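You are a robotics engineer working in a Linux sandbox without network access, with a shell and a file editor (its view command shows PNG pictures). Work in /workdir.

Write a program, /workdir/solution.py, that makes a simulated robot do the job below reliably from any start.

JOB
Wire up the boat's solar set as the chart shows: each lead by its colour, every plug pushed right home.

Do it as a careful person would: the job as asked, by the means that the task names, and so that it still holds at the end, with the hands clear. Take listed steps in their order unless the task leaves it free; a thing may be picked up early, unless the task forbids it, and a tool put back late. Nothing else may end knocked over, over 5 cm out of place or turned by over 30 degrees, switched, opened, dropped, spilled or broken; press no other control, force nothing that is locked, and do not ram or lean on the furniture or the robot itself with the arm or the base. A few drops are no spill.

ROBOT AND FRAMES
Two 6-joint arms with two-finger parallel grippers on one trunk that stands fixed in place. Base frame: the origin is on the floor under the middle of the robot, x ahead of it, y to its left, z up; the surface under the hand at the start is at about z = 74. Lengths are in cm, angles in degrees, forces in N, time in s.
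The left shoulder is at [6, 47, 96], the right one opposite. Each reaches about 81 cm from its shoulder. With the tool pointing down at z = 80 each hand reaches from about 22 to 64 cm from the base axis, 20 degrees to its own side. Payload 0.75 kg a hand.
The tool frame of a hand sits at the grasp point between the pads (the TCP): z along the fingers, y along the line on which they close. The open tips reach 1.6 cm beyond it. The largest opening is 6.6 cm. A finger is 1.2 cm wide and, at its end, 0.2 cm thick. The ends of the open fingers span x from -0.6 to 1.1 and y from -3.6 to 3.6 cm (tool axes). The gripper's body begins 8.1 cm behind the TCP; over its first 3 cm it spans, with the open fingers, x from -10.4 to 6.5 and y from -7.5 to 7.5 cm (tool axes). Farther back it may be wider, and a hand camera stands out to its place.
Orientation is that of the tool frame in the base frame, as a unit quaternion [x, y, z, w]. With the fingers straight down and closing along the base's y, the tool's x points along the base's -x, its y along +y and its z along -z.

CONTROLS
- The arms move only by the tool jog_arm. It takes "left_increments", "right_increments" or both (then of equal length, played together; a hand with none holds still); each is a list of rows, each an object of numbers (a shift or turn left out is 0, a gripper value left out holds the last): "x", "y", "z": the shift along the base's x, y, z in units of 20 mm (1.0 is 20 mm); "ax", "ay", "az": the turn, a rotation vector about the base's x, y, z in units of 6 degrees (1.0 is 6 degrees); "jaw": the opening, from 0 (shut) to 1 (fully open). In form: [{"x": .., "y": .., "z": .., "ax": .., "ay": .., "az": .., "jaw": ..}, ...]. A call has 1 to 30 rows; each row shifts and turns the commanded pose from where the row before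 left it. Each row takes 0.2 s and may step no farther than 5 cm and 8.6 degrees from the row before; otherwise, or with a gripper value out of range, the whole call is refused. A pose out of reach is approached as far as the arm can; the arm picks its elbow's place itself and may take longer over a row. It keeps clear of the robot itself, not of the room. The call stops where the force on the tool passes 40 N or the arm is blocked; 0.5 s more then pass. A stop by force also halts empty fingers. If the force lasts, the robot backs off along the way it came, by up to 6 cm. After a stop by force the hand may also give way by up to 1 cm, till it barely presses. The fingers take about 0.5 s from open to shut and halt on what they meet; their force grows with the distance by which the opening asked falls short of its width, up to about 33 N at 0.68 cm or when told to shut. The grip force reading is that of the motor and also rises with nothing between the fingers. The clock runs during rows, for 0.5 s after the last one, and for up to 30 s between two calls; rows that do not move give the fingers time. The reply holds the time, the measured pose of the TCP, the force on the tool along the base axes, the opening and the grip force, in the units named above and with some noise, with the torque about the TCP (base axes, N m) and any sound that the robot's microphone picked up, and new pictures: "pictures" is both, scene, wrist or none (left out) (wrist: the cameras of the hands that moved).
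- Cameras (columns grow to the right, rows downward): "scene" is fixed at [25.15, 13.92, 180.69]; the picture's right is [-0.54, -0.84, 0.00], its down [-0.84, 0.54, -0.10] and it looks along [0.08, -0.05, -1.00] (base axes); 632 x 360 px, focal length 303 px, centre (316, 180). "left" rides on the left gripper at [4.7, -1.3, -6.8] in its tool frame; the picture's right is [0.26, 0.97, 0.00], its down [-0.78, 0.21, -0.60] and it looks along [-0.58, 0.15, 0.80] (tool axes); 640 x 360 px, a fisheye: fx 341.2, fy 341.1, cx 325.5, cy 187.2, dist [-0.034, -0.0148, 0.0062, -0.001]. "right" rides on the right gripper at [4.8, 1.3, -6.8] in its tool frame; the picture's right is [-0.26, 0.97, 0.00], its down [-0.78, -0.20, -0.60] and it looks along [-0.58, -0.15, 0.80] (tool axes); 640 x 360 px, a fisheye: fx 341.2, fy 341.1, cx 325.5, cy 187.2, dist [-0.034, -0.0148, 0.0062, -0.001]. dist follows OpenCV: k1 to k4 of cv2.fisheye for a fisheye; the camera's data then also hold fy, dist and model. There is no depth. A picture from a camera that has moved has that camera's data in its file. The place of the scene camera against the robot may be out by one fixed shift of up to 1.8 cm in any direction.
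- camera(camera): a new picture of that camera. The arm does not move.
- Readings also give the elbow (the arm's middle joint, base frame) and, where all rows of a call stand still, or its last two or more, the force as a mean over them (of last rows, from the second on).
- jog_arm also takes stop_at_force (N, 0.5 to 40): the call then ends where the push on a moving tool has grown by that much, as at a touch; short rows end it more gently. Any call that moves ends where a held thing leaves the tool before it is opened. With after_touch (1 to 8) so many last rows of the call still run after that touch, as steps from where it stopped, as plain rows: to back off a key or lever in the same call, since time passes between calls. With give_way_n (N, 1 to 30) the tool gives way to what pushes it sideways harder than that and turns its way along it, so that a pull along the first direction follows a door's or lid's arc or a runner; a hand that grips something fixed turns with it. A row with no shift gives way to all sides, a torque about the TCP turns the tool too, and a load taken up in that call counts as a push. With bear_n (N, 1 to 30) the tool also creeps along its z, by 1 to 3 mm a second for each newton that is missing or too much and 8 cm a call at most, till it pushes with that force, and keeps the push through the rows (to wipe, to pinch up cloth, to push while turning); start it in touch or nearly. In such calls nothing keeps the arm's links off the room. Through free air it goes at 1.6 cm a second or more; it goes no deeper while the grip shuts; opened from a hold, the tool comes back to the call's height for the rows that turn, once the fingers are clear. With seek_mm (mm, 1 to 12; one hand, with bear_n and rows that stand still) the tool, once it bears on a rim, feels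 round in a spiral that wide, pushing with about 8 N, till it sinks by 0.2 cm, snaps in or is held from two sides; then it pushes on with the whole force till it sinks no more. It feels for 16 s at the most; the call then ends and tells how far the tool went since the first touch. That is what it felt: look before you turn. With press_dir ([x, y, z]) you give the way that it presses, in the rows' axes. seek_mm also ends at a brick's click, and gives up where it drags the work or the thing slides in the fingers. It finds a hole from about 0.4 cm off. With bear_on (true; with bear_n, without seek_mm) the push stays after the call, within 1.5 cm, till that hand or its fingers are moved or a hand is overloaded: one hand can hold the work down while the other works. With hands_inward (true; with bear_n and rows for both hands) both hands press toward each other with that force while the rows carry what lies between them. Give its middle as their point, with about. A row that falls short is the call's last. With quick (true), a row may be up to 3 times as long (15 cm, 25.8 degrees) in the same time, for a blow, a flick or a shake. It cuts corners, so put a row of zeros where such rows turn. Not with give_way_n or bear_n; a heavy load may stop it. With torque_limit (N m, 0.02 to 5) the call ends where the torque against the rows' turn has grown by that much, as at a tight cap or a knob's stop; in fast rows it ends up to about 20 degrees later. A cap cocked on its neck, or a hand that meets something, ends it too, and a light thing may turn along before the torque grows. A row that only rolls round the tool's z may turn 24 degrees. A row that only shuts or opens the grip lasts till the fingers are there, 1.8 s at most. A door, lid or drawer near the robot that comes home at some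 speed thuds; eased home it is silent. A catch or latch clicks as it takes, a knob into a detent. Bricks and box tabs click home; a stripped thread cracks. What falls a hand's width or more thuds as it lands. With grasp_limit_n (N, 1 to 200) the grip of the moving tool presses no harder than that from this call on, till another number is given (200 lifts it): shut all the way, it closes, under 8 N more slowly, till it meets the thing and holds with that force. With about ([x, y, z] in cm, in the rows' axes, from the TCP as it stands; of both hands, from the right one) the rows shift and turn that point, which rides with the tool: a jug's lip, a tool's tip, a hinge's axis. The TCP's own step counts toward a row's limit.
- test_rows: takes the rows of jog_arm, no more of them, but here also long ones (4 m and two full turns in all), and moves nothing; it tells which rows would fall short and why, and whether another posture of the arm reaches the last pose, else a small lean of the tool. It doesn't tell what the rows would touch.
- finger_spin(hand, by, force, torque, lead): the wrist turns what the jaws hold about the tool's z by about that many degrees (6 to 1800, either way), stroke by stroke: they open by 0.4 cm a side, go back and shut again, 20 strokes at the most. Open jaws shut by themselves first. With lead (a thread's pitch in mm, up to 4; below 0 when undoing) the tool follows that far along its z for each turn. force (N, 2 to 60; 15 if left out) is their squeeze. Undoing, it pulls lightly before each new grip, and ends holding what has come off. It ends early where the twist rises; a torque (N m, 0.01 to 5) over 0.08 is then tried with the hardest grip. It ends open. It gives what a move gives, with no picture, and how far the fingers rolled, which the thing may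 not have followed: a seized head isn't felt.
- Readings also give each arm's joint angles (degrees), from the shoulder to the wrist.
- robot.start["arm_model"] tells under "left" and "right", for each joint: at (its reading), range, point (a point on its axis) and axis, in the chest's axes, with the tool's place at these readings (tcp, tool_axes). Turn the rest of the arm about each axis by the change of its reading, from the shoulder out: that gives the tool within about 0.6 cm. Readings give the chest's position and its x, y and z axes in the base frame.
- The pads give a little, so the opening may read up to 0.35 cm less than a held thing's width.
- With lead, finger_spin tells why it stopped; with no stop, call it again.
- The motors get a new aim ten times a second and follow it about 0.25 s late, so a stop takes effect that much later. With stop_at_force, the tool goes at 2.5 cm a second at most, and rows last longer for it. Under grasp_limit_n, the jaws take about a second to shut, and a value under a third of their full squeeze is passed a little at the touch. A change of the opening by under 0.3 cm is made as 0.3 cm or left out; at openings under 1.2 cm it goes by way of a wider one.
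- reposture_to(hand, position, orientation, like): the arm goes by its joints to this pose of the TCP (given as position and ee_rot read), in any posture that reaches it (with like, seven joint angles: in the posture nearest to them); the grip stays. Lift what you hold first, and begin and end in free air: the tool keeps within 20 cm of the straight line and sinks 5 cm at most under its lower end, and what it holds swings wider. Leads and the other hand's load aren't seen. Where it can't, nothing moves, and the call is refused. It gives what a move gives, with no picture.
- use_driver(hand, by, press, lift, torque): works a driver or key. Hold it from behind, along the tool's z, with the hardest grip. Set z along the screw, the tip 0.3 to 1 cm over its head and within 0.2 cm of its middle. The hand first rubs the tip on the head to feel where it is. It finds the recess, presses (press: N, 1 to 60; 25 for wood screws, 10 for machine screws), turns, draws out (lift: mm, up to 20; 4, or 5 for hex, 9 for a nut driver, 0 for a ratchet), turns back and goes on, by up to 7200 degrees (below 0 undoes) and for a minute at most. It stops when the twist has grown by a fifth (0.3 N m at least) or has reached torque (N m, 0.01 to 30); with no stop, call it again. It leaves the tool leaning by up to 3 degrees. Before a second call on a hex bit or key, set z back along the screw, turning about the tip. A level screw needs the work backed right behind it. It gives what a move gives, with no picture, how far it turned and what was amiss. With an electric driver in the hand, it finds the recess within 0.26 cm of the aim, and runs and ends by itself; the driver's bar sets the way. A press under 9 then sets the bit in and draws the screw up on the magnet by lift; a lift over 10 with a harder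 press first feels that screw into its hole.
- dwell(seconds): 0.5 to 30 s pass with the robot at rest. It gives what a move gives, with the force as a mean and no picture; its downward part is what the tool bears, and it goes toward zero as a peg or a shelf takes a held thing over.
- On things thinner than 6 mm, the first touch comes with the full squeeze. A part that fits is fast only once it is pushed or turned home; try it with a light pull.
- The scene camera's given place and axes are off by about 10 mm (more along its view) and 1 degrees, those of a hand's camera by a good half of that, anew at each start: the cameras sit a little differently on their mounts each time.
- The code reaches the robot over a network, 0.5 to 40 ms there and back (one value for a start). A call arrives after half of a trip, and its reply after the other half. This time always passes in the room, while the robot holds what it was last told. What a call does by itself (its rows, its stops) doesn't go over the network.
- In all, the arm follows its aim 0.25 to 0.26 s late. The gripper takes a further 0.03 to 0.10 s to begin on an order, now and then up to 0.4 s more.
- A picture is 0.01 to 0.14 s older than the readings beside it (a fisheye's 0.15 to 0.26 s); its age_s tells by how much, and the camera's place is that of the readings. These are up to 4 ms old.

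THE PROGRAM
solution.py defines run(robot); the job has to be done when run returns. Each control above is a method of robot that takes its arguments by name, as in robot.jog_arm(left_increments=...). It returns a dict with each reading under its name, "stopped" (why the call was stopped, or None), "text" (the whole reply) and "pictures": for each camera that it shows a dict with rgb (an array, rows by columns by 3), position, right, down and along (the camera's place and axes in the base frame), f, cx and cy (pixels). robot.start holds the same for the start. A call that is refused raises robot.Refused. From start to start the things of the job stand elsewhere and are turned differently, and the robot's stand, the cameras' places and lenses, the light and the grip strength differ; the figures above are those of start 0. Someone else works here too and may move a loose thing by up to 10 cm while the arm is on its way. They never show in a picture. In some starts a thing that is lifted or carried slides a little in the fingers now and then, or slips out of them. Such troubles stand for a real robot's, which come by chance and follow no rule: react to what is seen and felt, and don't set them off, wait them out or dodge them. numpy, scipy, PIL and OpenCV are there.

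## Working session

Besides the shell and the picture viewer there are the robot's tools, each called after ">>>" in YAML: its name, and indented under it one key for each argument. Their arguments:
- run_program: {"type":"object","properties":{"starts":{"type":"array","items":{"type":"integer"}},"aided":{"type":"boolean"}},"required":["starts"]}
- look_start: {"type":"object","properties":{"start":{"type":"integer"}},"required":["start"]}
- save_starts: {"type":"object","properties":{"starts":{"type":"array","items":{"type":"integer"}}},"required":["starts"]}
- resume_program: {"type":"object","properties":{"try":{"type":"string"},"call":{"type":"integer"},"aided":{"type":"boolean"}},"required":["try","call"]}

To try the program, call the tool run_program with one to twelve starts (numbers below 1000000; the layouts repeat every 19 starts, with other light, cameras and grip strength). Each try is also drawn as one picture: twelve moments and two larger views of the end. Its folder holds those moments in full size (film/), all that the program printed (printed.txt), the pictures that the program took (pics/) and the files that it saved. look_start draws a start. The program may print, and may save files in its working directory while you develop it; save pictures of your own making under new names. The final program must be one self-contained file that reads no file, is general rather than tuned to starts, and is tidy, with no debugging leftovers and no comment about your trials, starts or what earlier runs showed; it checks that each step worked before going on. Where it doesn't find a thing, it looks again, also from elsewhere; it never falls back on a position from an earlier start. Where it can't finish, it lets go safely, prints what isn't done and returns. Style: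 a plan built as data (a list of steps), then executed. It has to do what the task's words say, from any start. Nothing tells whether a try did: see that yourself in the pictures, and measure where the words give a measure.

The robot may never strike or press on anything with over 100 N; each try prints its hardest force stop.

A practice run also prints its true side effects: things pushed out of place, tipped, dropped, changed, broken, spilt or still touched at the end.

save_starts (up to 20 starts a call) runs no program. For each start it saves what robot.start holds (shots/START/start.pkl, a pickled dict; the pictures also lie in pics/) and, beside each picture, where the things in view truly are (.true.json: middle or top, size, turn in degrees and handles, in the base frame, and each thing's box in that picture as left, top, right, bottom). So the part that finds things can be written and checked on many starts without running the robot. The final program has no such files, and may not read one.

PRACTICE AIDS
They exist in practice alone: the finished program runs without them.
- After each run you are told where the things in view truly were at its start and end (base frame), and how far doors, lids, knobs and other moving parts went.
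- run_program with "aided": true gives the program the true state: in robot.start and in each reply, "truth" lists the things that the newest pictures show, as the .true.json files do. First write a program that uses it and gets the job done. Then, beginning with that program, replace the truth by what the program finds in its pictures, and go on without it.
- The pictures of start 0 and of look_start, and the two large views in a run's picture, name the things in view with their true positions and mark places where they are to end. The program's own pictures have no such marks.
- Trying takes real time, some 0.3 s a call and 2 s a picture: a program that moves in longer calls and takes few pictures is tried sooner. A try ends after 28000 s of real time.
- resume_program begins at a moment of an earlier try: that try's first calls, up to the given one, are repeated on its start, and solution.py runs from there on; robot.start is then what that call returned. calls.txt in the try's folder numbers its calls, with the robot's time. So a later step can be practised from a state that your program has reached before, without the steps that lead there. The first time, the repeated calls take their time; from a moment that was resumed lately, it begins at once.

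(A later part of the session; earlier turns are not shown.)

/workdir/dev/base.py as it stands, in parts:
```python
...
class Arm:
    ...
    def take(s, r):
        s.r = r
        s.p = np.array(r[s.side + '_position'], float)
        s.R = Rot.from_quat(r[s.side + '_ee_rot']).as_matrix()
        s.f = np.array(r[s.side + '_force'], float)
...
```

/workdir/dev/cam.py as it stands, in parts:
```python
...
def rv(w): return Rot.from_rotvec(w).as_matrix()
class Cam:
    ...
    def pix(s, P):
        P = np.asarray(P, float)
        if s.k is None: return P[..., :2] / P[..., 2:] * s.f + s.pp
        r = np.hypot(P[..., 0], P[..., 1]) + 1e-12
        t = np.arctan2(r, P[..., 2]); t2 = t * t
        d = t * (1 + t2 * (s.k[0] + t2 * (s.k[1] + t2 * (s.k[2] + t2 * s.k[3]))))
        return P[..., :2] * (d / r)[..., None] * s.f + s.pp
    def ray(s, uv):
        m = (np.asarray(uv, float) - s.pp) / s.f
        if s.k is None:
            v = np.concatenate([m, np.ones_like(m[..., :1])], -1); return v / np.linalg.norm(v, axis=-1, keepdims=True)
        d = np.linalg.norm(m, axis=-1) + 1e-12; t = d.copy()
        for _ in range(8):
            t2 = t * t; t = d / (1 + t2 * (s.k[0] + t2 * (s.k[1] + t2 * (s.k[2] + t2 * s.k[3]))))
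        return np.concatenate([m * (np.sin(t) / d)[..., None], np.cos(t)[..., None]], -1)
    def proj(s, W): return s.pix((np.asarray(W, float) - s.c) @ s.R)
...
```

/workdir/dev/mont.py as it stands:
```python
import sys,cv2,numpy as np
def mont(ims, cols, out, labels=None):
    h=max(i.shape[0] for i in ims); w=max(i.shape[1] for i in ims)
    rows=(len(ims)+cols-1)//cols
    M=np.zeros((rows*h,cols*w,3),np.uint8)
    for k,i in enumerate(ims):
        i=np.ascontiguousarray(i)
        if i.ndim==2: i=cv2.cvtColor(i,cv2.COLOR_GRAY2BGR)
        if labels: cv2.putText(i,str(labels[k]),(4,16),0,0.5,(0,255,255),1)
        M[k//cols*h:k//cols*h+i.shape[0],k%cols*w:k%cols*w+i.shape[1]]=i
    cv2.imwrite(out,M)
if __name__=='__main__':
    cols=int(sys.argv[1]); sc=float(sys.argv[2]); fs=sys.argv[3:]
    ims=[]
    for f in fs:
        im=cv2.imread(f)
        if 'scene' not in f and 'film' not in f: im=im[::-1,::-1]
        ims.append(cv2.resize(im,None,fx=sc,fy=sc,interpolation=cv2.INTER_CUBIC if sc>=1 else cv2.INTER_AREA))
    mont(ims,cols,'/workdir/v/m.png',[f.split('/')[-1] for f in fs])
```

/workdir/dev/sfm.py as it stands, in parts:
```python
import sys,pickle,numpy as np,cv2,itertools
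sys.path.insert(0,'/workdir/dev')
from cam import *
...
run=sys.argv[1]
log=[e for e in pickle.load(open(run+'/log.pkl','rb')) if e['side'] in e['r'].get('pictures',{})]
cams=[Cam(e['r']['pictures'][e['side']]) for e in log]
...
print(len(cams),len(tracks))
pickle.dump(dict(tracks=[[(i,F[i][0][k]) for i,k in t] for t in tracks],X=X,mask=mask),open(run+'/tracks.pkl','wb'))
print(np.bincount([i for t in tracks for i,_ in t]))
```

```bash
cd /workdir; cat > dev/plugfit.py <<'EOF'
import numpy as np, cv2
from cam import *
G=dict(hl=1.25,hw=0.75,r=0.2,rl=1.5,r0=0.42,r1=0.3,pin=1.0,pr=0.275)
def unit(v): return v/np.linalg.norm(v,axis=-1,keepdims=True)
def contour(Rp,tp,G=G):
    """silhouette points and outward normals of a plug in camera frame"""
    c=-Rp.T@tp
    h=np.array([G['hl'],G['hw'],G['hw']])-G['r']
    P=[];N=[];K=[]
    for a in range(3):
        b,d=[(1,2),(0,2),(0,1)][a]
        for sb in(-1,1):
            for sd in(-1,1):
                if (sb*c[b]>h[b]+G['r'])!=(sd*c[d]>h[d]+G['r']):
                    n=14 if a==0 else 7
                    p=np.zeros((n,3));p[:,a]=np.linspace(-h[a],h[a],n);p[:,b]=sb*h[b];p[:,d]=sd*h[d]
                    nn=unit(np.cross(np.eye(3)[a],p-c)); nn*=np.sign(nn[:,b]*sb+nn[:,d]*sd)[:,None]
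                    P.append(p+G['r']*nn);N.append(nn);K+= [0]*n
    for s in(-1,1):
        u=np.linspace(0.15,0.9,7);p=np.zeros((7,3));p[:,0]=-G['hl']-u*G['rl']
        nn=s*unit(np.cross([1,0,0],p-c));P.append(p+nn*(G['r0']+(G['r1']-G['r0'])*u)[:,None]);N.append(nn);K+=[1]*7
    P=np.vstack(P);N=np.vstack(N);K=np.array(K)
    d=P-c
    # relief points in front of or behind the body
    H=h+G['r']+0.05
    t1=(-H-c)/d;t2=(H-c)/d
    inbox=np.minimum(t1,t2).max(1)<np.maximum(t1,t2).min(1)
    ax=np.zeros((12,3));ax[:,0]=-G['hl']-np.linspace(0,2.5,12)
    dist=np.linalg.norm(np.cross(unit(d)[:,None],ax-c),axis=2).min(1)
    keep=np.where(K==0,dist>0.5,~inbox)
    return P[keep]@Rp.T+tp,N[keep]@Rp.T,K[keep]
def colour(rgb,name):
    r,g,b=[rgb[...,i].astype(np.float32) for i in range(3)]
    s=r+g+b+30
    if name=='red': return (r-np.maximum(g,b)*1.4)/s
    if name=='green': return (g-np.maximum(r,b))/s*2
    if name=='blue': return (b-r)/s
    if name=='yellow': return (g-1.8*b)/s
def sample(img,uv):
    return cv2.remap(img,uv[...,0].astype(np.float32),uv[...,1].astype(np.float32),cv2.INTER_LINEAR,borderMode=cv2.BORDER_REPLICATE)
def edges(cam,img,feat,P,N,L,valid):
    uv=cam.pix(P); e=cam.pix(P+1e-3*N)-uv; T=np.cross(N,unit(P)); t=unit(cam.pix(P+1e-3*T)-uv)
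    n=np.stack([-t[:,1],t[:,0]],1); n*=np.sign((n*e).sum(1))[:,None]
    s=np.arange(-L,L+.01,0.5)
    q=uv[:,None]+s[None,:,None]*n[:,None]
    f=sample(feat,q); g=f[:,:-4]-f[:,4:]
    k=g.argmax(1); st=g.max(1)
    c=sample(img,q); gm=np.linalg.norm(c[:,:-4]-c[:,4:],axis=2)
    w=gm**2*(np.abs(np.arange(gm.shape[1])[None]-k[:,None])<=4)
    w=np.maximum(w-0.4*w.max(1,keepdims=True),0)
    off=(w*s[2:-2]).sum(1)/(w.sum(1)+1e-9)
    ok=(st>0.06)&(sample(valid,uv)>0.99)&(uv>3).all(1)&(uv<[636,356]).all(1)
    return uv+off[:,None]*n,ok
def fit(cam,name,Rp,tp,valid,G=G,Ls=(10,8,6,4,4,3,3)):
    img=cam.rgb.astype(np.float32);feat=colour(cam.rgb,name)
    R0,t0=Rp,tp
    for L in Ls:
        P,N,K=contour(Rp,tp,G)
        q,ok=edges(cam,img,feat,P,N,L,valid)
        if ok.sum()<25: return None
        P,N,q,K=P[ok],N[ok],q[ok],K[ok]
        r=(cam.ray(q)*N).sum(1)-(unit(P)*N).sum(1); D=np.linalg.norm(P,axis=1)
        J=np.hstack([N,np.cross(P-tp,N)])/D[:,None]*341; r=r*341
        w=1/(1+(r/(L/4))**2)
        W=np.diag([1/1.0**2]*3+[1/0.06**2]*3)*0.25
        x0=np.r_[t0-tp,Rot.from_matrix(R0@Rp.T).as_rotvec()]
        dx=np.linalg.solve(J.T@(J*w[:,None])+W,J.T@(w*r)+W@x0)
        tp=tp+dx[:3];Rp=rv(dx[3:])@Rp
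    return Rp,tp,q,np.median(np.abs(r)),ok.mean()
EOF
cat > dev/ba.py <<'EOF'
import sys,pickle,numpy as np,cv2
sys.path.insert(0,'/workdir/dev')
from cam import *
import plugfit as pf
from scipy.optimize import least_squares
import scipy.sparse as sp, scipy.sparse.linalg as spl
run=sys.argv[1]
log=[e for e in pickle.load(open(run+'/log.pkl','rb')) if e['side'] in e['r'].get('pictures',{})]
cams=[Cam(e['r']['pictures'][e['side']]) for e in log]
D=pickle.load(open(run+'/tracks.pkl','rb'))
plugs={}
for e in log:
    for t in e['r']['truth']:
        if 'plug' in t['name'] and 'grey' not in t['name']: plugs[tuple(t['centre'])]=t
plugs=list(plugs.values())
obs=[(i,j,uv) for j,t in enumerate(D['tracks']) for i,uv in t]
X=list(D['X']); nt=len(X)
for t in plugs:
    a=np.radians(t['yaw']+90); Rw=Rot.from_euler('z',a).as_matrix(); c=np.array(t['centre'])+Rw[:,0]*0.25; c[2]=74.745
    X.append(c)
    for i,cam in enumerate(cams):
        name=t['name'].split()[0]
        uv=cam.proj(c)
        if not(0<uv[0]<640 and 0<uv[1]<360) or np.linalg.norm(c-cam.c)>24: continue
        m=(pf.colour(cam.rgb,name)>0.08).astype(np.uint8)
        rad=341*0.75/np.linalg.norm(c-cam.c)
        dt=cv2.distanceTransform(m,cv2.DIST_L2,5); yy,xx=np.mgrid[:360,:640]
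        dt=cv2.GaussianBlur(dt,(0,0),rad/2)*(np.hypot(xx-uv[0],yy-uv[1])<45)*(dt<rad*1.6)
        if dt.max()<rad*0.4: continue
        y,x=np.unravel_index(dt.argmax(),dt.shape)
        tp=cam.ray(np.array([x,y]))*np.linalg.norm(c-cam.c)
        o=pf.fit(cam,name,cam.R.T@Rw,tp,D['mask'][log[i]['side']].astype(np.float32))
        if o is None or o[3]>0.5 or o[4]<0.9: continue
        obs.append((i,len(X)-1,cam.pix(o[1])))
X=np.array(X); X0=X.copy()
I=np.array([o[0] for o in obs]);Jx=np.array([o[1] for o in obs]);UV=np.array([o[2] for o in obs])
print('anchors',(Jx>=nt).sum())
nc=len(cams)
Rs=np.array([c.R for c in cams]);Cs=np.array([c.c for c in cams]);R0=Rs.copy();C0=Cs.copy()
def res(Rs,Cs,X): return cams[0].pix(np.einsum('nij,ni->nj',Rs[I],X[Jx]-Cs[I]))-UV
for it in range(40):
    r=res(Rs,Cs,X); sc=max(0.5,20*0.8**it)
    w=1/(1+(np.linalg.norm(r,axis=1)/sc)**2); w[Jx>=nt]*=2
    Jc=[];e=1e-5
    for k in range(3): Jc.append((res(rv(np.eye(3)[k]*e)@Rs,Cs,X)-r)/e)
    for k in range(3): Jc.append((res(Rs,Cs+np.eye(3)[k]*e,X)-r)/e)
    Jc=np.stack(Jc,2); n=len(I)
    rows=np.repeat(np.arange(2*n),9)
    cols=np.repeat(np.hstack([I[:,None]*6+np.arange(6),nc*6+Jx[:,None]*3+np.arange(3)]),2,0).ravel()
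    A=sp.csr_matrix(((np.concatenate([Jc,-Jc[:,:,3:]],2)*np.sqrt(w)[:,None,None]).ravel(),(rows,cols)),shape=(2*n,nc*6+len(X)*3))
    pw=np.r_[np.tile([1/0.1**2]*3+[1/2**2]*3,nc),np.full(nt*3,1e-4),np.tile([1/0.03**2,1/0.03**2,1/0.005**2],len(X)-nt)]*0.1
    p0=np.r_[np.hstack([Rot.from_matrix(R0@Rs.transpose(0,2,1)).as_rotvec(),C0-Cs]).ravel(),(X0-X).ravel()]
    H=(A.T@A+sp.diags(pw+1e-1)).tocsc()
    dx=spl.spsolve(H,-A.T@(r*np.sqrt(w)[:,None]).ravel()+pw*p0)
    d=dx[:nc*6].reshape(-1,6); Rs=Rot.from_rotvec(d[:,:3]).as_matrix()@Rs;Cs=Cs+d[:,3:];X=X+dx[nc*6:].reshape(-1,3)
r=np.linalg.norm(res(Rs,Cs,X),axis=1)
print('median',np.median(r),'anchors',np.median(r[Jx>=nt]),(X-X0)[nt:].round(2).tolist())
for i,e in enumerate(log):
    sd=e['side'];p=np.array(e['r'][sd+'_position']);dR=Rs[i]@R0[i].T
    print(i,sd[0],p.round(0),'rot',Rot.from_matrix(dR).as_rotvec(degrees=True).round(1),'cam',(Cs[i]-C0[i]).round(2),'tcp',(Cs[i]+dR@(p-C0[i])-p).round(2),'q',np.delete(e['r'][sd+'_joint angles'],2).round(0))
pickle.dump(dict(Rs=Rs,Cs=Cs,X=X),open(run+'/ba.pkl','wb'))
EOF
time python3 dev/ba.py runs/004_start0; python3 dev/ba.py runs/004_start9
```

```text
Traceback (most recent call last):
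  File "/workdir/dev/ba.py", line 32, in <module>
    o=pf.fit(cam,name,cam.R.T@Rw,tp,D['mask'][log[i]['side']].astype(np.float32))
  File "/workdir/dev/plugfit.py", line 61, in fit
    P,N,q,K=P[ok],N[ok],q[ok],K[ok]
            ~^^^^
IndexError: boolean index did not match indexed array along axis 1; size of axis is 3 but size of corresponding boolean axis is 62

real	0m0.395s
user	0m0.454s
sys	0m0.088s
Traceback (most recent call last):
  File "/workdir/dev/ba.py", line 32, in <module>
    o=pf.fit(cam,name,cam.R.T@Rw,tp,D['mask'][log[i]['side']].astype(np.float32))
  File "/workdir/dev/plugfit.py", line 61, in fit
    P,N,q,K=P[ok],N[ok],q[ok],K[ok]
            ~^^^^
IndexError: boolean index did not match indexed array along axis 1; size of axis is 3 but size of corresponding boolean axis is 62
```

```bash
cd /workdir; python3 - <<'EOF'
s=open('dev/plugfit.py').read()
s=s.replace("""    return cv2.remap(img,uv[...,0].astype(np.float32),uv[...,1].astype(np.float32),cv2.INTER_LINEAR,borderMode=cv2.BORDER_REPLICATE)""",
"""    q=uv.reshape(len(uv),-1,2).astype(np.float32)
    return cv2.remap(img,q,None,cv2.INTER_LINEAR,borderMode=cv2.BORDER_REPLICATE).reshape(uv.shape[:-1]+img.shape[2:])""")
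open('dev/plugfit.py','w').write(s)
EOF
time python3 dev/ba.py runs/004_start0; python3 dev/ba.py runs/004_start9
```

```text
anchors 42
median 0.2071875721573737 anchors 0.4586522221724648 [[-0.01, 0.03, 0.0], [0.0, -0.0, -0.0], [-0.01, -0.02, -0.0], [0.01, -0.03, 0.0], [-0.0, -0.02, -0.0], [0.03, 0.03, -0.0], [0.01, -0.0, 0.0], [-0.02, 0.01, -0.0]]
0 l [41. 40. 88.] rot [ 0.1 -1.1 -2.9] cam [0.03 0.46 0.22] tcp [0.19 0.14 0.36] q [ 13.   1. 127.  -5.  38.  16.]
1 l [40. 32. 88.] rot [-0.4 -0.9 -3.3] cam [0.08 0.59 0.13] tcp [0.22 0.18 0.23] q [ 27.   6. 121. -10.  40.  34.]
2 l [41. 24. 88.] rot [-0.5 -0.6 -3.4] cam [0.01 0.54 0.15] tcp [0.13 0.11 0.21] q [ 38.  12. 111. -13.  45.  46.]
3 l [41. 16. 88.] rot [-0.5 -0.3 -3.5] cam [0.   0.57 0.19] tcp [0.1  0.13 0.22] q [ 46.  21.  98. -14.  52.  54.]
4 l [41.  9. 88.] rot [-0.5 -0.2 -3.6] cam [0.01 0.56 0.15] tcp [0.09 0.1  0.16] q [ 53.  32.  80. -14.  60.  58.]
5 l [41.  1. 88.] rot [-0.5 -0.1 -3.7] cam [0.01 0.57 0.15] tcp [0.09 0.11 0.15] q [ 58.  47.  54. -14.  72.  60.]
6 l [44.  1. 80.] rot [-0.6  0.  -3.8] cam [0.07 0.62 0.19] tcp [0.14 0.14 0.18] q [ 55.  57.  48. -14.  67.  59.]
7 l [44.  6. 79.] rot [-0.5  0.1 -3.5] cam [0.1  0.57 0.24] tcp [0.16 0.13 0.21] q [ 51.  48.  69. -14.  56.  58.]
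8 l [44. 12. 79.] rot [-0.5 -0.2 -3.4] cam [0.05 0.55 0.22] tcp [0.13 0.12 0.23] q [ 46.  39.  85. -15.  48.  55.]
9 l [45. 18. 80.] rot [-0.5  0.1 -3.4] cam [0.12 0.59 0.3 ] tcp [0.18 0.16 0.28] q [ 41.  33.  96. -15.  41.  51.]
10 l [44. 24. 80.] rot [-0.5 -0.7 -3.3] cam [0.02 0.58 0.19] tcp [0.15 0.17 0.26] q [ 34.  27. 107. -15.  36.  46.]
11 l [45. 30. 80.] rot [-0.5 -0.6 -3.2] cam [0.12 0.59 0.2 ] tcp [0.24 0.19 0.26] q [ 27.  23. 114. -13.  31.  37.]
12 l [45. 36. 80.] rot [-0.3 -1.7 -3.2] cam [-0.02  0.6   0.04] tcp [0.2  0.21 0.23] q [ 18.  20. 119. -10.  28.  27.]
13 l [43. 38. 82.] rot [-0.3 -1.5 -3. ] cam [0.32 0.62 0.11] tcp [0.42 0.28 0.28] q [ 13.  16. 121.   3.  34.  -9.]
14 l [42. 30. 82.] rot [-0.5 -1.  -3.1] cam [0.4  0.58 0.14] tcp [0.45 0.2  0.26] q [ 25.  18. 116.  -1.  36.   6.]
15 l [43. 23. 82.] rot [-0.8 -0.4 -3.3] cam [-0.17  0.49  0.2 ] tcp [0.05 0.1  0.2 ] q [ 38.  26. 102. -12.  48.  66.]
16 l [43. 15. 82.] rot [-0.8 -0.  -3.3] cam [-0.11  0.49  0.23] tcp [0.07 0.1  0.19] q [ 46.  35.  87. -12.  55.  72.]
17 l [43.  9. 82.] rot [-0.8 -0.5 -3.3] cam [0.32 0.56 0.17] tcp [0.32 0.13 0.23] q [48. 39. 79. -6. 54. 32.]
18 l [38. 10. 81.] rot [ 0.2  0.2 -3.4] cam [-0.11  0.59  0.15] tcp [-0.06  0.17  0.13] q [ 58.  32.  98. -33.  42.  81.]
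19 l [38. 18. 82.] rot [ 0.1  0.2 -3.3] cam [-0.14  0.56  0.19] tcp [-0.09  0.14  0.17] q [ 52.  22. 115. -38.  33.  82.]
20 l [38. 26. 82.] rot [ 0.   0.1 -3.3] cam [-0.16  0.54  0.19] tcp [-0.1   0.12  0.18] q [ 42.  14. 128. -44.  25.  80.]
21 l [38. 34. 82.] rot [-0.1 -0.3 -3.3] cam [-0.13  0.53  0.15] tcp [-0.04  0.1   0.19] q [ 29.   7. 138. -45.  17.  70.]
22 r [ 40. -34.  88.] rot [-1.9 -1.6  3.1] cam [-0.83  0.44  0.71] tcp [-0.62  0.61  0.93] q [ 23.   4. 123.  -8.  40.  28.]
23 r [ 41. -26.  88.] rot [-1.6 -2.1  3. ] cam [-0.84  0.49  0.62] tcp [-0.6   0.68  0.88] q [ 35.  10. 114. -11.  44.  42.]
24 r [ 41. -18.  88.] rot [-1.3 -2.2  2.8] cam [-0.88  0.57  0.66] tcp [-0.63  0.76  0.93] q [ 44.  18. 102. -13.  50.  51.]
25 r [ 41. -10.  88.] rot [-1.1 -2.4  2.6] cam [-0.94  0.58  0.63] tcp [-0.67  0.76  0.92] q [ 51.  29.  85. -14.  57.  57.]
26 r [41. -2. 88.] rot [-1.  -2.7  2. ] cam [-0.99  0.68  0.61] tcp [-0.71  0.82  0.93] q [ 56.  42.  62. -14.  68.  60.]
27 r [41.  5. 88.] rot [-1.7 -2.5  0.9] cam [-1.04  0.37  0.07] tcp [-0.8   0.31  0.39] q [ 60.  67.  14. -13.  91.  59.]
28 r [42.  5. 85.] rot [-1.1 -2.8  1. ] cam [-1.58  0.78  0.85] tcp [-1.32  0.79  1.18] q [ 59.  68.  16. -13.  87.  58.]
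29 r [42. -2. 84.] rot [-1.  -2.7  2.2] cam [-1.05  0.67  0.59] tcp [-0.77  0.83  0.91] q [ 56.  48.  59. -14.  66.  60.]
30 r [42. -7. 84.] rot [-1.1 -2.5  2.6] cam [-1.02  0.64  0.6 ] tcp [-0.74  0.83  0.89] q [ 52.  38.  78. -14.  57.  59.]
31 r [ 42. -13.  84.] rot [-1.2 -2.2  2.9] cam [-1.    0.58  0.67] tcp [-0.74  0.8   0.94] q [ 48.  29.  92. -14.  50.  56.]
32 r [ 42. -19.  85.] rot [-1.3 -2.   3.1] cam [-0.91  0.56  0.69] tcp [-0.68  0.79  0.94] q [ 42.  22. 103. -14.  44.  51.]
33 r [ 42. -25.  85.] rot [-1.4 -1.9  3.2] cam [-0.93  0.5   0.68] tcp [-0.7   0.73  0.91] q [ 35.  16. 112. -13.  40.  44.]
34 r [ 42. -31.  85.] rot [-1.7 -1.8  3.3] cam [-0.92  0.47  0.67] tcp [-0.7   0.69  0.9 ] q [ 26.  12. 119. -10.  36.  34.]
35 r [ 40. -33.  87.] rot [-2.  -1.4  3. ] cam [-0.72  0.1   0.79] tcp [-0.63  0.21  0.9 ] q [ 21.   7. 121.   2.  42.  -0.]
36 r [ 40. -26.  87.] rot [-1.7 -1.8  2.9] cam [-0.73  0.17  0.74] tcp [-0.61  0.3   0.89] q [ 33.  12. 113.  -1.  44.  13.]
37 r [ 40. -18.  87.] rot [-1.4 -2.4  2.8] cam [-0.8   0.84  0.68] tcp [-0.43  0.96  0.97] q [ 45.  23.  97. -11.  56.  70.]
38 r [ 40. -10.  87.] rot [-1.2 -2.7  2.5] cam [-0.87  0.87  0.63] tcp [-0.48  0.99  0.94] q [ 52.  33.  80. -11.  64.  76.]
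39 r [40. -4. 87.] rot [-1.1 -2.5  2.1] cam [-0.89  0.34  0.65] tcp [-0.67  0.45  0.9 ] q [54. 39. 69. -6. 64. 36.]
40 r [35. -4. 86.] rot [-0.5 -2.5  2.9] cam [-1.2   0.7   0.58] tcp [-0.98  1.04  0.9 ] q [ 64.  34.  84. -28.  55.  78.]
41 r [ 35. -11.  86.] rot [-0.6 -2.2  3.3] cam [-1.15  0.71  0.59] tcp [-0.94  1.09  0.88] q [ 60.  22. 104. -31.  46.  79.]
42 r [ 35. -19.  87.] rot [-0.7 -1.9  3.6] cam [-1.12  0.6   0.6 ] tcp [-0.92  1.01  0.85] q [ 53.  11. 120. -33.  38.  77.]
43 r [ 35. -27.  87.] rot [-0.9 -1.8  3.7] cam [-1.04  0.53  0.56] tcp [-0.85  0.94  0.81] q [ 43.   1. 132. -33.  31.  69.]
anchors 58
median 0.21494253994462975 anchors 0.4185664757365891 [[0.04, 0.0, 0.0], [-0.02, 0.02, 0.0], [-0.03, -0.02, -0.0], [-0.05, -0.02, -0.0], [-0.01, 0.01, -0.0], [0.06, -0.04, 0.0], [0.01, 0.03, -0.0], [-0.01, 0.02, 0.0]]
0 l [41. 40. 89.] rot [-0.8 -2.5 -1.4] cam [-0.35  0.15 -0.65] tcp [-0.1  -0.08 -0.39] q [ 13.   1. 126.  -4.  38.  16.]
1 l [41. 32. 88.] rot [-0.7 -1.2 -1.4] cam [-0.02 -0.13 -0.11] tcp [ 0.12 -0.35  0.01] q [ 26.   5. 121.  -9.  40.  32.]
2 l [41. 24. 88.] rot [-0.6 -1.2 -1.1] cam [-0.08 -0.42 -0.07] tcp [ 0.05 -0.61  0.05] q [ 37.  12. 112. -12.  45.  45.]
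3 l [41. 17. 88.] rot [-0.9 -1.2 -1.1] cam [-0.16 -0.47 -0.02] tcp [-0.02 -0.68  0.09] q [ 46.  21.  98. -14.  51.  53.]
4 l [41.  9. 88.] rot [-1.1 -1.2 -0.9] cam [-0.24 -0.52  0.04] tcp [-0.11 -0.72  0.15] q [ 52.  32.  81. -14.  59.  58.]
5 l [41.  1. 87.] rot [-1.1 -1.2 -0.6] cam [-0.34 -0.56  0.07] tcp [-0.22 -0.73  0.19] q [ 57.  46.  55. -14.  71.  60.]
6 l [45.  0. 80.] rot [-1.  -1.3 -0.7] cam [-0.37 -0.58 -0.  ] tcp [-0.23 -0.76  0.12] q [ 54.  57.  48. -14.  67.  59.]
7 l [45.  6. 79.] rot [-1.  -1.1 -0.9] cam [-0.3  -0.62  0.01] tcp [-0.17 -0.81  0.11] q [ 51.  48.  69. -14.  55.  58.]
8 l [45. 12. 79.] rot [-0.9 -1.  -1.1] cam [-0.23 -0.61 -0.01] tcp [-0.11 -0.82  0.09] q [ 46.  39.  85. -15.  47.  55.]
9 l [45. 18. 79.] rot [-0.8 -0.7 -1.2] cam [-0.13 -0.59  0.05] tcp [-0.04 -0.8   0.11] q [ 41.  33.  97. -15.  40.  51.]
10 l [45. 24. 80.] rot [-0.7 -1.  -1.2] cam [-0.13 -0.59 -0.09] tcp [-0.01 -0.79  0.  ] q [ 34.  27. 107. -14.  35.  45.]
11 l [45. 30. 80.] rot [-0.7 -0.6 -1.1] cam [ 0.02 -0.57  0.02] tcp [ 0.1  -0.75  0.07] q [ 27.  23. 114. -12.  30.  37.]
12 l [45. 36. 80.] rot [-0.4 -0.8 -1.4] cam [ 0.08 -0.4  -0.07] tcp [ 0.18 -0.6   0.01] q [ 18.  20. 120.  -9.  27.  25.]
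13 l [43. 38. 82.] rot [ 0.1 -0.6 -1.3] cam [ 0.18 -0.13 -0.13] tcp [ 0.22 -0.26 -0.07] q [ 13.  16. 121.   4.  34. -10.]
14 l [42. 30. 82.] rot [-0.1 -0.8 -1.1] cam [ 0.03 -0.33 -0.07] tcp [ 0.09 -0.46  0.01] q [ 24.  18. 116.   0.  36.   4.]
15 l [43. 23. 82.] rot [-0.8 -1.1 -1.1] cam [-0.07 -0.54 -0.02] tcp [ 0.1  -0.72  0.04] q [ 38.  26. 102. -12.  47.  65.]
16 l [43. 15. 82.] rot [-0.9 -1.1 -0.9] cam [-0.15 -0.58  0.01] tcp [ 0.02 -0.75  0.06] q [ 45.  35.  87. -12.  55.  71.]
17 l [43.  9. 82.] rot [-0.7 -1.1 -0.8] cam [-0.3  -0.47 -0.05] tcp [-0.2  -0.63  0.07] q [48. 39. 79. -6. 54. 31.]
18 l [38. 11. 81.] rot [-1.5 -0.7 -1.6] cam [-0.39 -0.64  0.05] tcp [-0.31 -0.95  0.1 ] q [ 57.  31.  99. -33.  41.  80.]
19 l [38. 18. 81.] rot [-1.4 -0.4 -1.8] cam [-0.33 -0.63  0.04] tcp [-0.26 -0.96  0.07] q [ 51.  22. 115. -38.  33.  81.]
20 l [38. 26. 82.] rot [-1.3 -0.5 -1.8] cam [-0.28 -0.63 -0.06] tcp [-0.21 -0.95 -0.02] q [ 42.  14. 129. -42.  25.  79.]
21 l [38. 34. 82.] rot [-1.3  2.8 -2.2] cam [ 0.5  -0.38  1.35] tcp [ 0.33 -0.76  0.97] q [ 29.   7. 138. -44.  16.  70.]
22 r [ 40. -34.  88.] rot [ 0.7 -0.6 -1.8] cam [-0.08  0.16  0.3 ] tcp [-0.07  0.03  0.35] q [ 23.   4. 123.  -7.  40.  28.]
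23 r [ 41. -26.  88.] rot [ 0.8 -0.5 -1.7] cam [-0.12  0.18  0.31] tcp [-0.11  0.06  0.35] q [ 35.  10. 114. -11.  44.  42.]
24 r [ 41. -18.  88.] rot [ 0.8 -0.4 -1.7] cam [-0.15  0.21  0.33] tcp [-0.16  0.09  0.36] q [ 44.  18. 102. -13.  50.  51.]
25 r [ 41. -11.  88.] rot [ 0.8 -0.3 -1.7] cam [-0.16  0.28  0.33] tcp [-0.17  0.16  0.34] q [ 51.  28.  85. -13.  58.  57.]
26 r [41. -2. 88.] rot [ 0.8 -0.2 -1.7] cam [-0.14  0.28  0.34] tcp [-0.16  0.17  0.34] q [ 56.  42.  61. -13.  69.  60.]
27 r [41.  4. 88.] rot [ 1.  -0.3 -1.5] cam [-0.06  0.23  0.5 ] tcp [-0.07  0.15  0.51] q [ 60.  65.  18. -13.  90.  59.]
28 r [42.  4. 85.] rot [ 0.5  0.  -1.3] cam [-0.39  0.41  0.35] tcp [-0.43  0.31  0.34] q [ 59.  70.  14. -13.  89.  58.]
29 r [42. -2. 84.] rot [ 0.7 -0.2 -1.7] cam [-0.19  0.26  0.32] tcp [-0.21  0.14  0.33] q [ 56.  48.  58. -13.  67.  60.]
30 r [42. -7. 84.] rot [ 0.8 -0.3 -1.7] cam [-0.18  0.26  0.31] tcp [-0.2   0.15  0.32] q [ 52.  38.  77. -14.  58.  58.]
31 r [ 42. -13.  85.] rot [ 0.8 -0.4 -1.8] cam [-0.17  0.23  0.28] tcp [-0.18  0.11  0.31] q [ 47.  29.  91. -14.  51.  55.]
32 r [ 42. -19.  85.] rot [ 0.8 -0.4 -1.8] cam [-0.15  0.19  0.28] tcp [-0.16  0.07  0.31] q [ 42.  23. 102. -14.  45.  50.]
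33 r [ 42. -25.  85.] rot [ 0.8 -0.5 -1.8] cam [-0.17  0.18  0.27] tcp [-0.16  0.06  0.32] q [ 35.  17. 112. -12.  40.  43.]
34 r [ 42. -31.  85.] rot [ 0.7 -0.7 -1.8] cam [-0.12  0.14  0.25] tcp [-0.1   0.01  0.31] q [ 27.  12. 119. -10.  36.  34.]
35 r [ 40. -33.  87.] rot [ 0.8 -0.5 -1.9] cam [-0.15  0.07  0.35] tcp [-0.07 -0.04  0.41] q [ 22.   8. 120.   2.  43.   0.]
36 r [ 40. -26.  87.] rot [ 0.9 -0.4 -1.8] cam [-0.17  0.08  0.32] tcp [-0.1  -0.02  0.38] q [ 32.  12. 113.  -1.  45.  13.]
37 r [ 40. -18.  87.] rot [ 0.5 -0.2 -1.8] cam [-0.02  0.32  0.36] tcp [-0.1   0.21  0.35] q [ 45.  23.  97. -11.  56.  70.]
38 r [ 40. -10.  87.] rot [ 0.5 -0.3 -1.7] cam [-0.08  0.33  0.35] tcp [-0.14  0.23  0.35] q [ 51.  33.  79. -11.  65.  75.]
39 r [40. -4. 87.] rot [ 0.9 -0.2 -1.7] cam [-0.21  0.2   0.38] tcp [-0.17  0.11  0.41] q [53. 39. 68. -5. 64. 36.]
40 r [35. -4. 86.] rot [ 0.9 -0.1 -1.8] cam [-0.24  0.36  0.27] tcp [-0.27  0.2   0.27] q [ 64.  34.  83. -28.  55.  78.]
41 r [ 35. -11.  86.] rot [ 1.  -0.2 -1.8] cam [-0.24  0.31  0.27] tcp [-0.27  0.16  0.27] q [ 60.  21. 104. -30.  46.  79.]
42 r [ 35. -19.  87.] rot [ 1.  -0.3 -1.8] cam [-0.24  0.27  0.24] tcp [-0.26  0.12  0.26] q [ 53.  11. 120. -33.  38.  77.]
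43 r [ 35. -27.  87.] rot [ 1.  -0.4 -1.8] cam [-0.21  0.2   0.28] tcp [-0.22  0.05  0.3 ] q [ 43.   2. 132. -33.  32.  69.]
real	0m19.651s
user	0m18.930s
sys	0m0.920s
```

```bash
cd /workdir; cat > dev/faces.py <<'EOF'
import sys,pickle,numpy as np,cv2
sys.path.insert(0,'/workdir/dev')
from cam import *
import plugfit as pf
from mont import mont
def load(run):
    log=[e for e in pickle.load(open(run+'/log.pkl','rb')) if e['side'] in e['r'].get('pictures',{})]
    cams=[Cam(e['r']['pictures'][e['side']]) for e in log]
    B=pickle.load(open(run+'/ba.pkl','rb'));D=pickle.load(open(run+'/tracks.pkl','rb'))
    for c,R,C,e in zip(cams,B['Rs'],B['Cs'],log): c.R0,c.c0=c.R,c.c;c.R,c.c=R,C;c.valid=D['mask'][e['side']].astype(np.float32)
    return log,cams,B,D
if __name__=='__main__':
    out=[]
    for run in sys.argv[1:]:
        log,cams,B,D=load(run)
        X=B['X'][:len(D['tracks'])]
        im=np.zeros((400,1800,3),np.uint8)
        for x in range(50,70,5): cv2.line(im,(0,(68-x)*20),(1800,(68-x)*20),(60,60,60),1);cv2.putText(im,str(x),(0,(68-x)*20),0,0.5,(255,255,255))
        for y in range(-40,45,5): cv2.line(im,((45-y)*20,0),((45-y)*20,400),(60,60,60),1);cv2.putText(im,str(y),((45-y)*20,390),0,0.5,(255,255,255))
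        for p in X:
            if 74.5<p[2]<80.5: cv2.circle(im,(int((45-p[1])*20),int((68-p[0])*20)),1,(0,255,0),-1)
        out.append(im)
    mont(out,1,'v/m.png')
EOF
python3 dev/faces.py runs/004_start0 runs/004_start9
```

```text
(no output)
```

View /workdir/v/m.png

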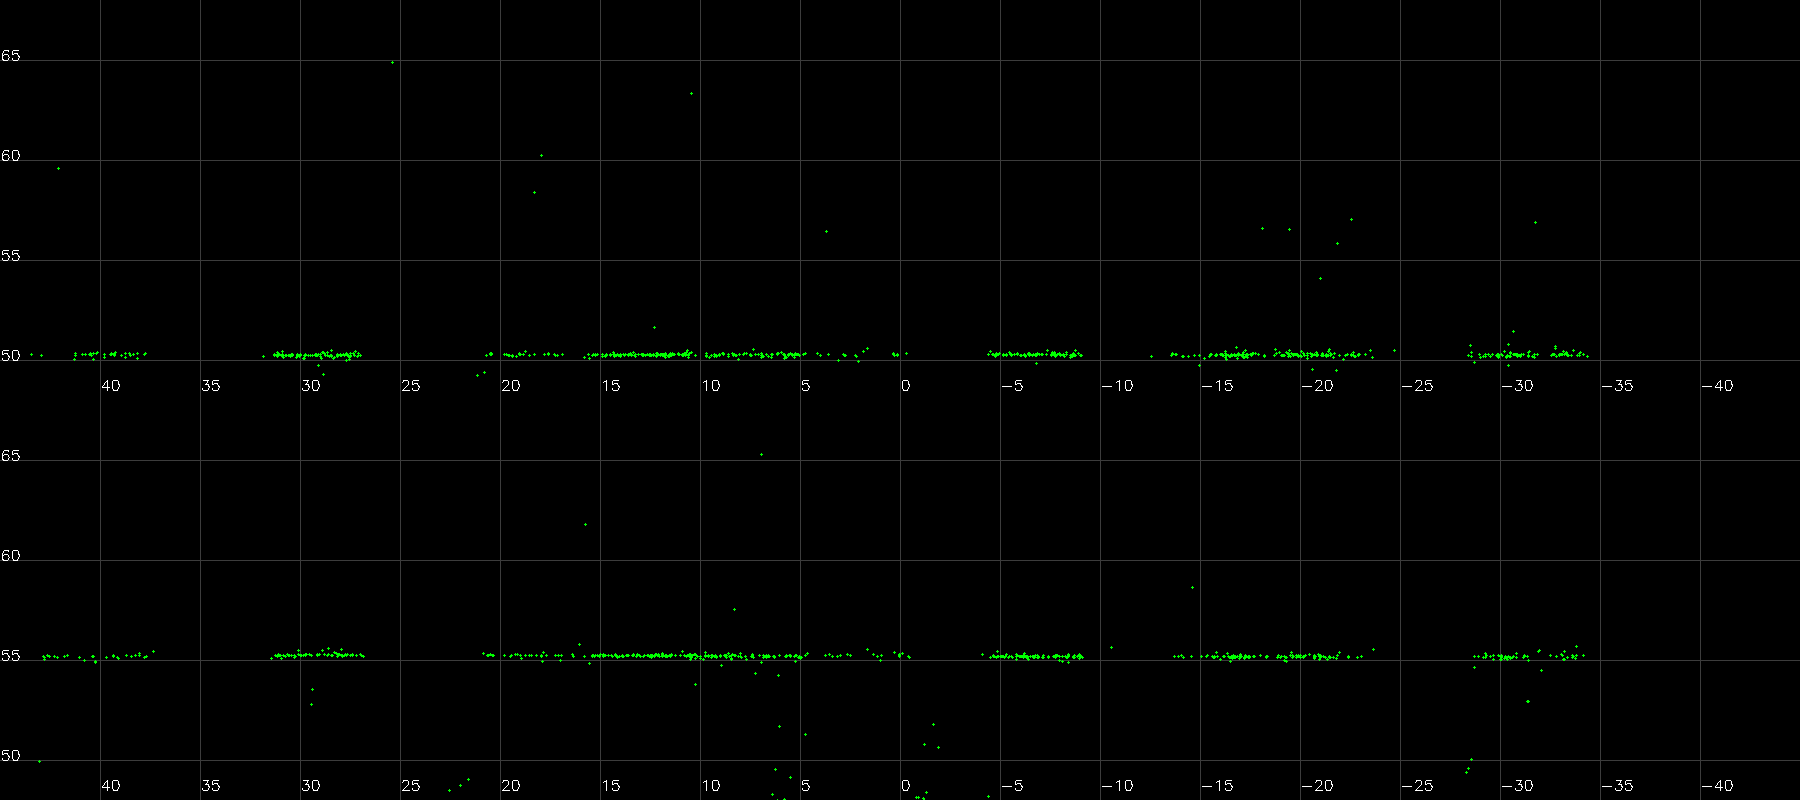

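```bash
cd /workdir; cat > dev/ortho.py <<'EOF'
import sys; sys.path.insert(0,'/workdir/dev')
from faces import *
for run,x0 in [('runs/004_start0',50.28),('runs/004_start9',55.23)]:
    log,cams,B,D=load(run)
    X=B['X'][:len(D['tracks'])]
    s=X[(abs(X[:,0]-x0)<0.15)&(X[:,2]>74.3)&(X[:,2]<81)]
    print(np.polyfit(s[:,1],s[:,0],1),np.median(s[:,0]),np.polyfit(s[:,2],s[:,0],1))
    x0=np.median(s[:,0])
    S=40
    ys=46-(np.arange(84*S)+.5)/S; zs=86-(np.arange(13*S)+.5)/S
    P=np.stack(np.broadcast_arrays(x0,ys[None],zs[:,None]),-1)
    acc=np.zeros(P.shape);W=np.zeros(P.shape[:2])
    for c in cams:
        uv=c.proj(P).astype(np.float32)
        v=cv2.remap(cv2.GaussianBlur(cv2.erode(c.valid,np.ones((9,9)),borderValue=0),(0,0),3),uv,None,cv2.INTER_LINEAR)
        d=P-c.c;D_=np.linalg.norm(d,axis=2)
        w=v**4*(d[...,0]/D_/D_*10)**8
        acc+=cv2.remap(c.rgb,uv,None,cv2.INTER_CUBIC)*w[...,None];W+=w
    im=(acc/(W[...,None]+1e-30)).clip(0,255).astype(np.uint8)[...,::-1].copy()
    np.save(run+'/ortho.npy',im)
    im=(255*(im/255)**0.7).astype(np.uint8)
    for y in range(-38,47,1):
        cv2.line(im,((46-y)*S,13*S-(20 if y%5==0 else 8)),((46-y)*S,13*S),(0,255,255),1)
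        if y%5==0: cv2.putText(im,str(y),((46-y)*S+2,13*S-10),0,0.5,(0,255,255))
    for z in range(74,86):
        for x in (0,42*S): cv2.line(im,(x,(86-z)*S),(x+15,(86-z)*S),(0,255,255),1);cv2.putText(im,str(z),(x+15,(86-z)*S+4),0,0.4,(0,255,255))
    if 'start9' in run: mont([im[:,:42*S],im[:,42*S:]],1,'v/m.png')
EOF
python3 dev/ortho.py; cat > dev/top.py <<'EOF'
import sys; sys.path.insert(0,'/workdir/dev')
from cam import *; from mont import mont; import pickle
out=[]
for s in range(19):
    c=Cam(pickle.load(open(f'shots/{s}/start.pkl','rb'))['pictures']['scene'])
    S=4;ys=60-(np.arange(118*S))/S;xs=78-np.arange(60*S)/S
    P=np.stack(np.broadcast_arrays(xs[:,None],ys[None],80.),-1)
    im=cv2.remap(c.rgb[...,::-1].copy(),c.proj(P).astype(np.float32),None,cv2.INTER_CUBIC)
    for x in (50,55): cv2.line(im,(0,(78-x)*S),(30,(78-x)*S),(0,255,255),1)
    cv2.line(im,(0,(78-50)*S),(1000,(78-50)*S),(0,255,255),1)
    cv2.line(im,(60*S,0),(60*S,1000),(0,255,255),1)
    out.append(im)
mont(out,4,'v/m1.png',list(range(19)))
EOF
python3 dev/top.py
```

```text
[5.73846571e-05 5.02556190e+01] 50.25193627835271 [2.13953872e-03 5.00901789e+01]
[7.86197553e-04 5.51987425e+01] 55.19935672002441 [3.31255889e-03 5.49436689e+01]
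```

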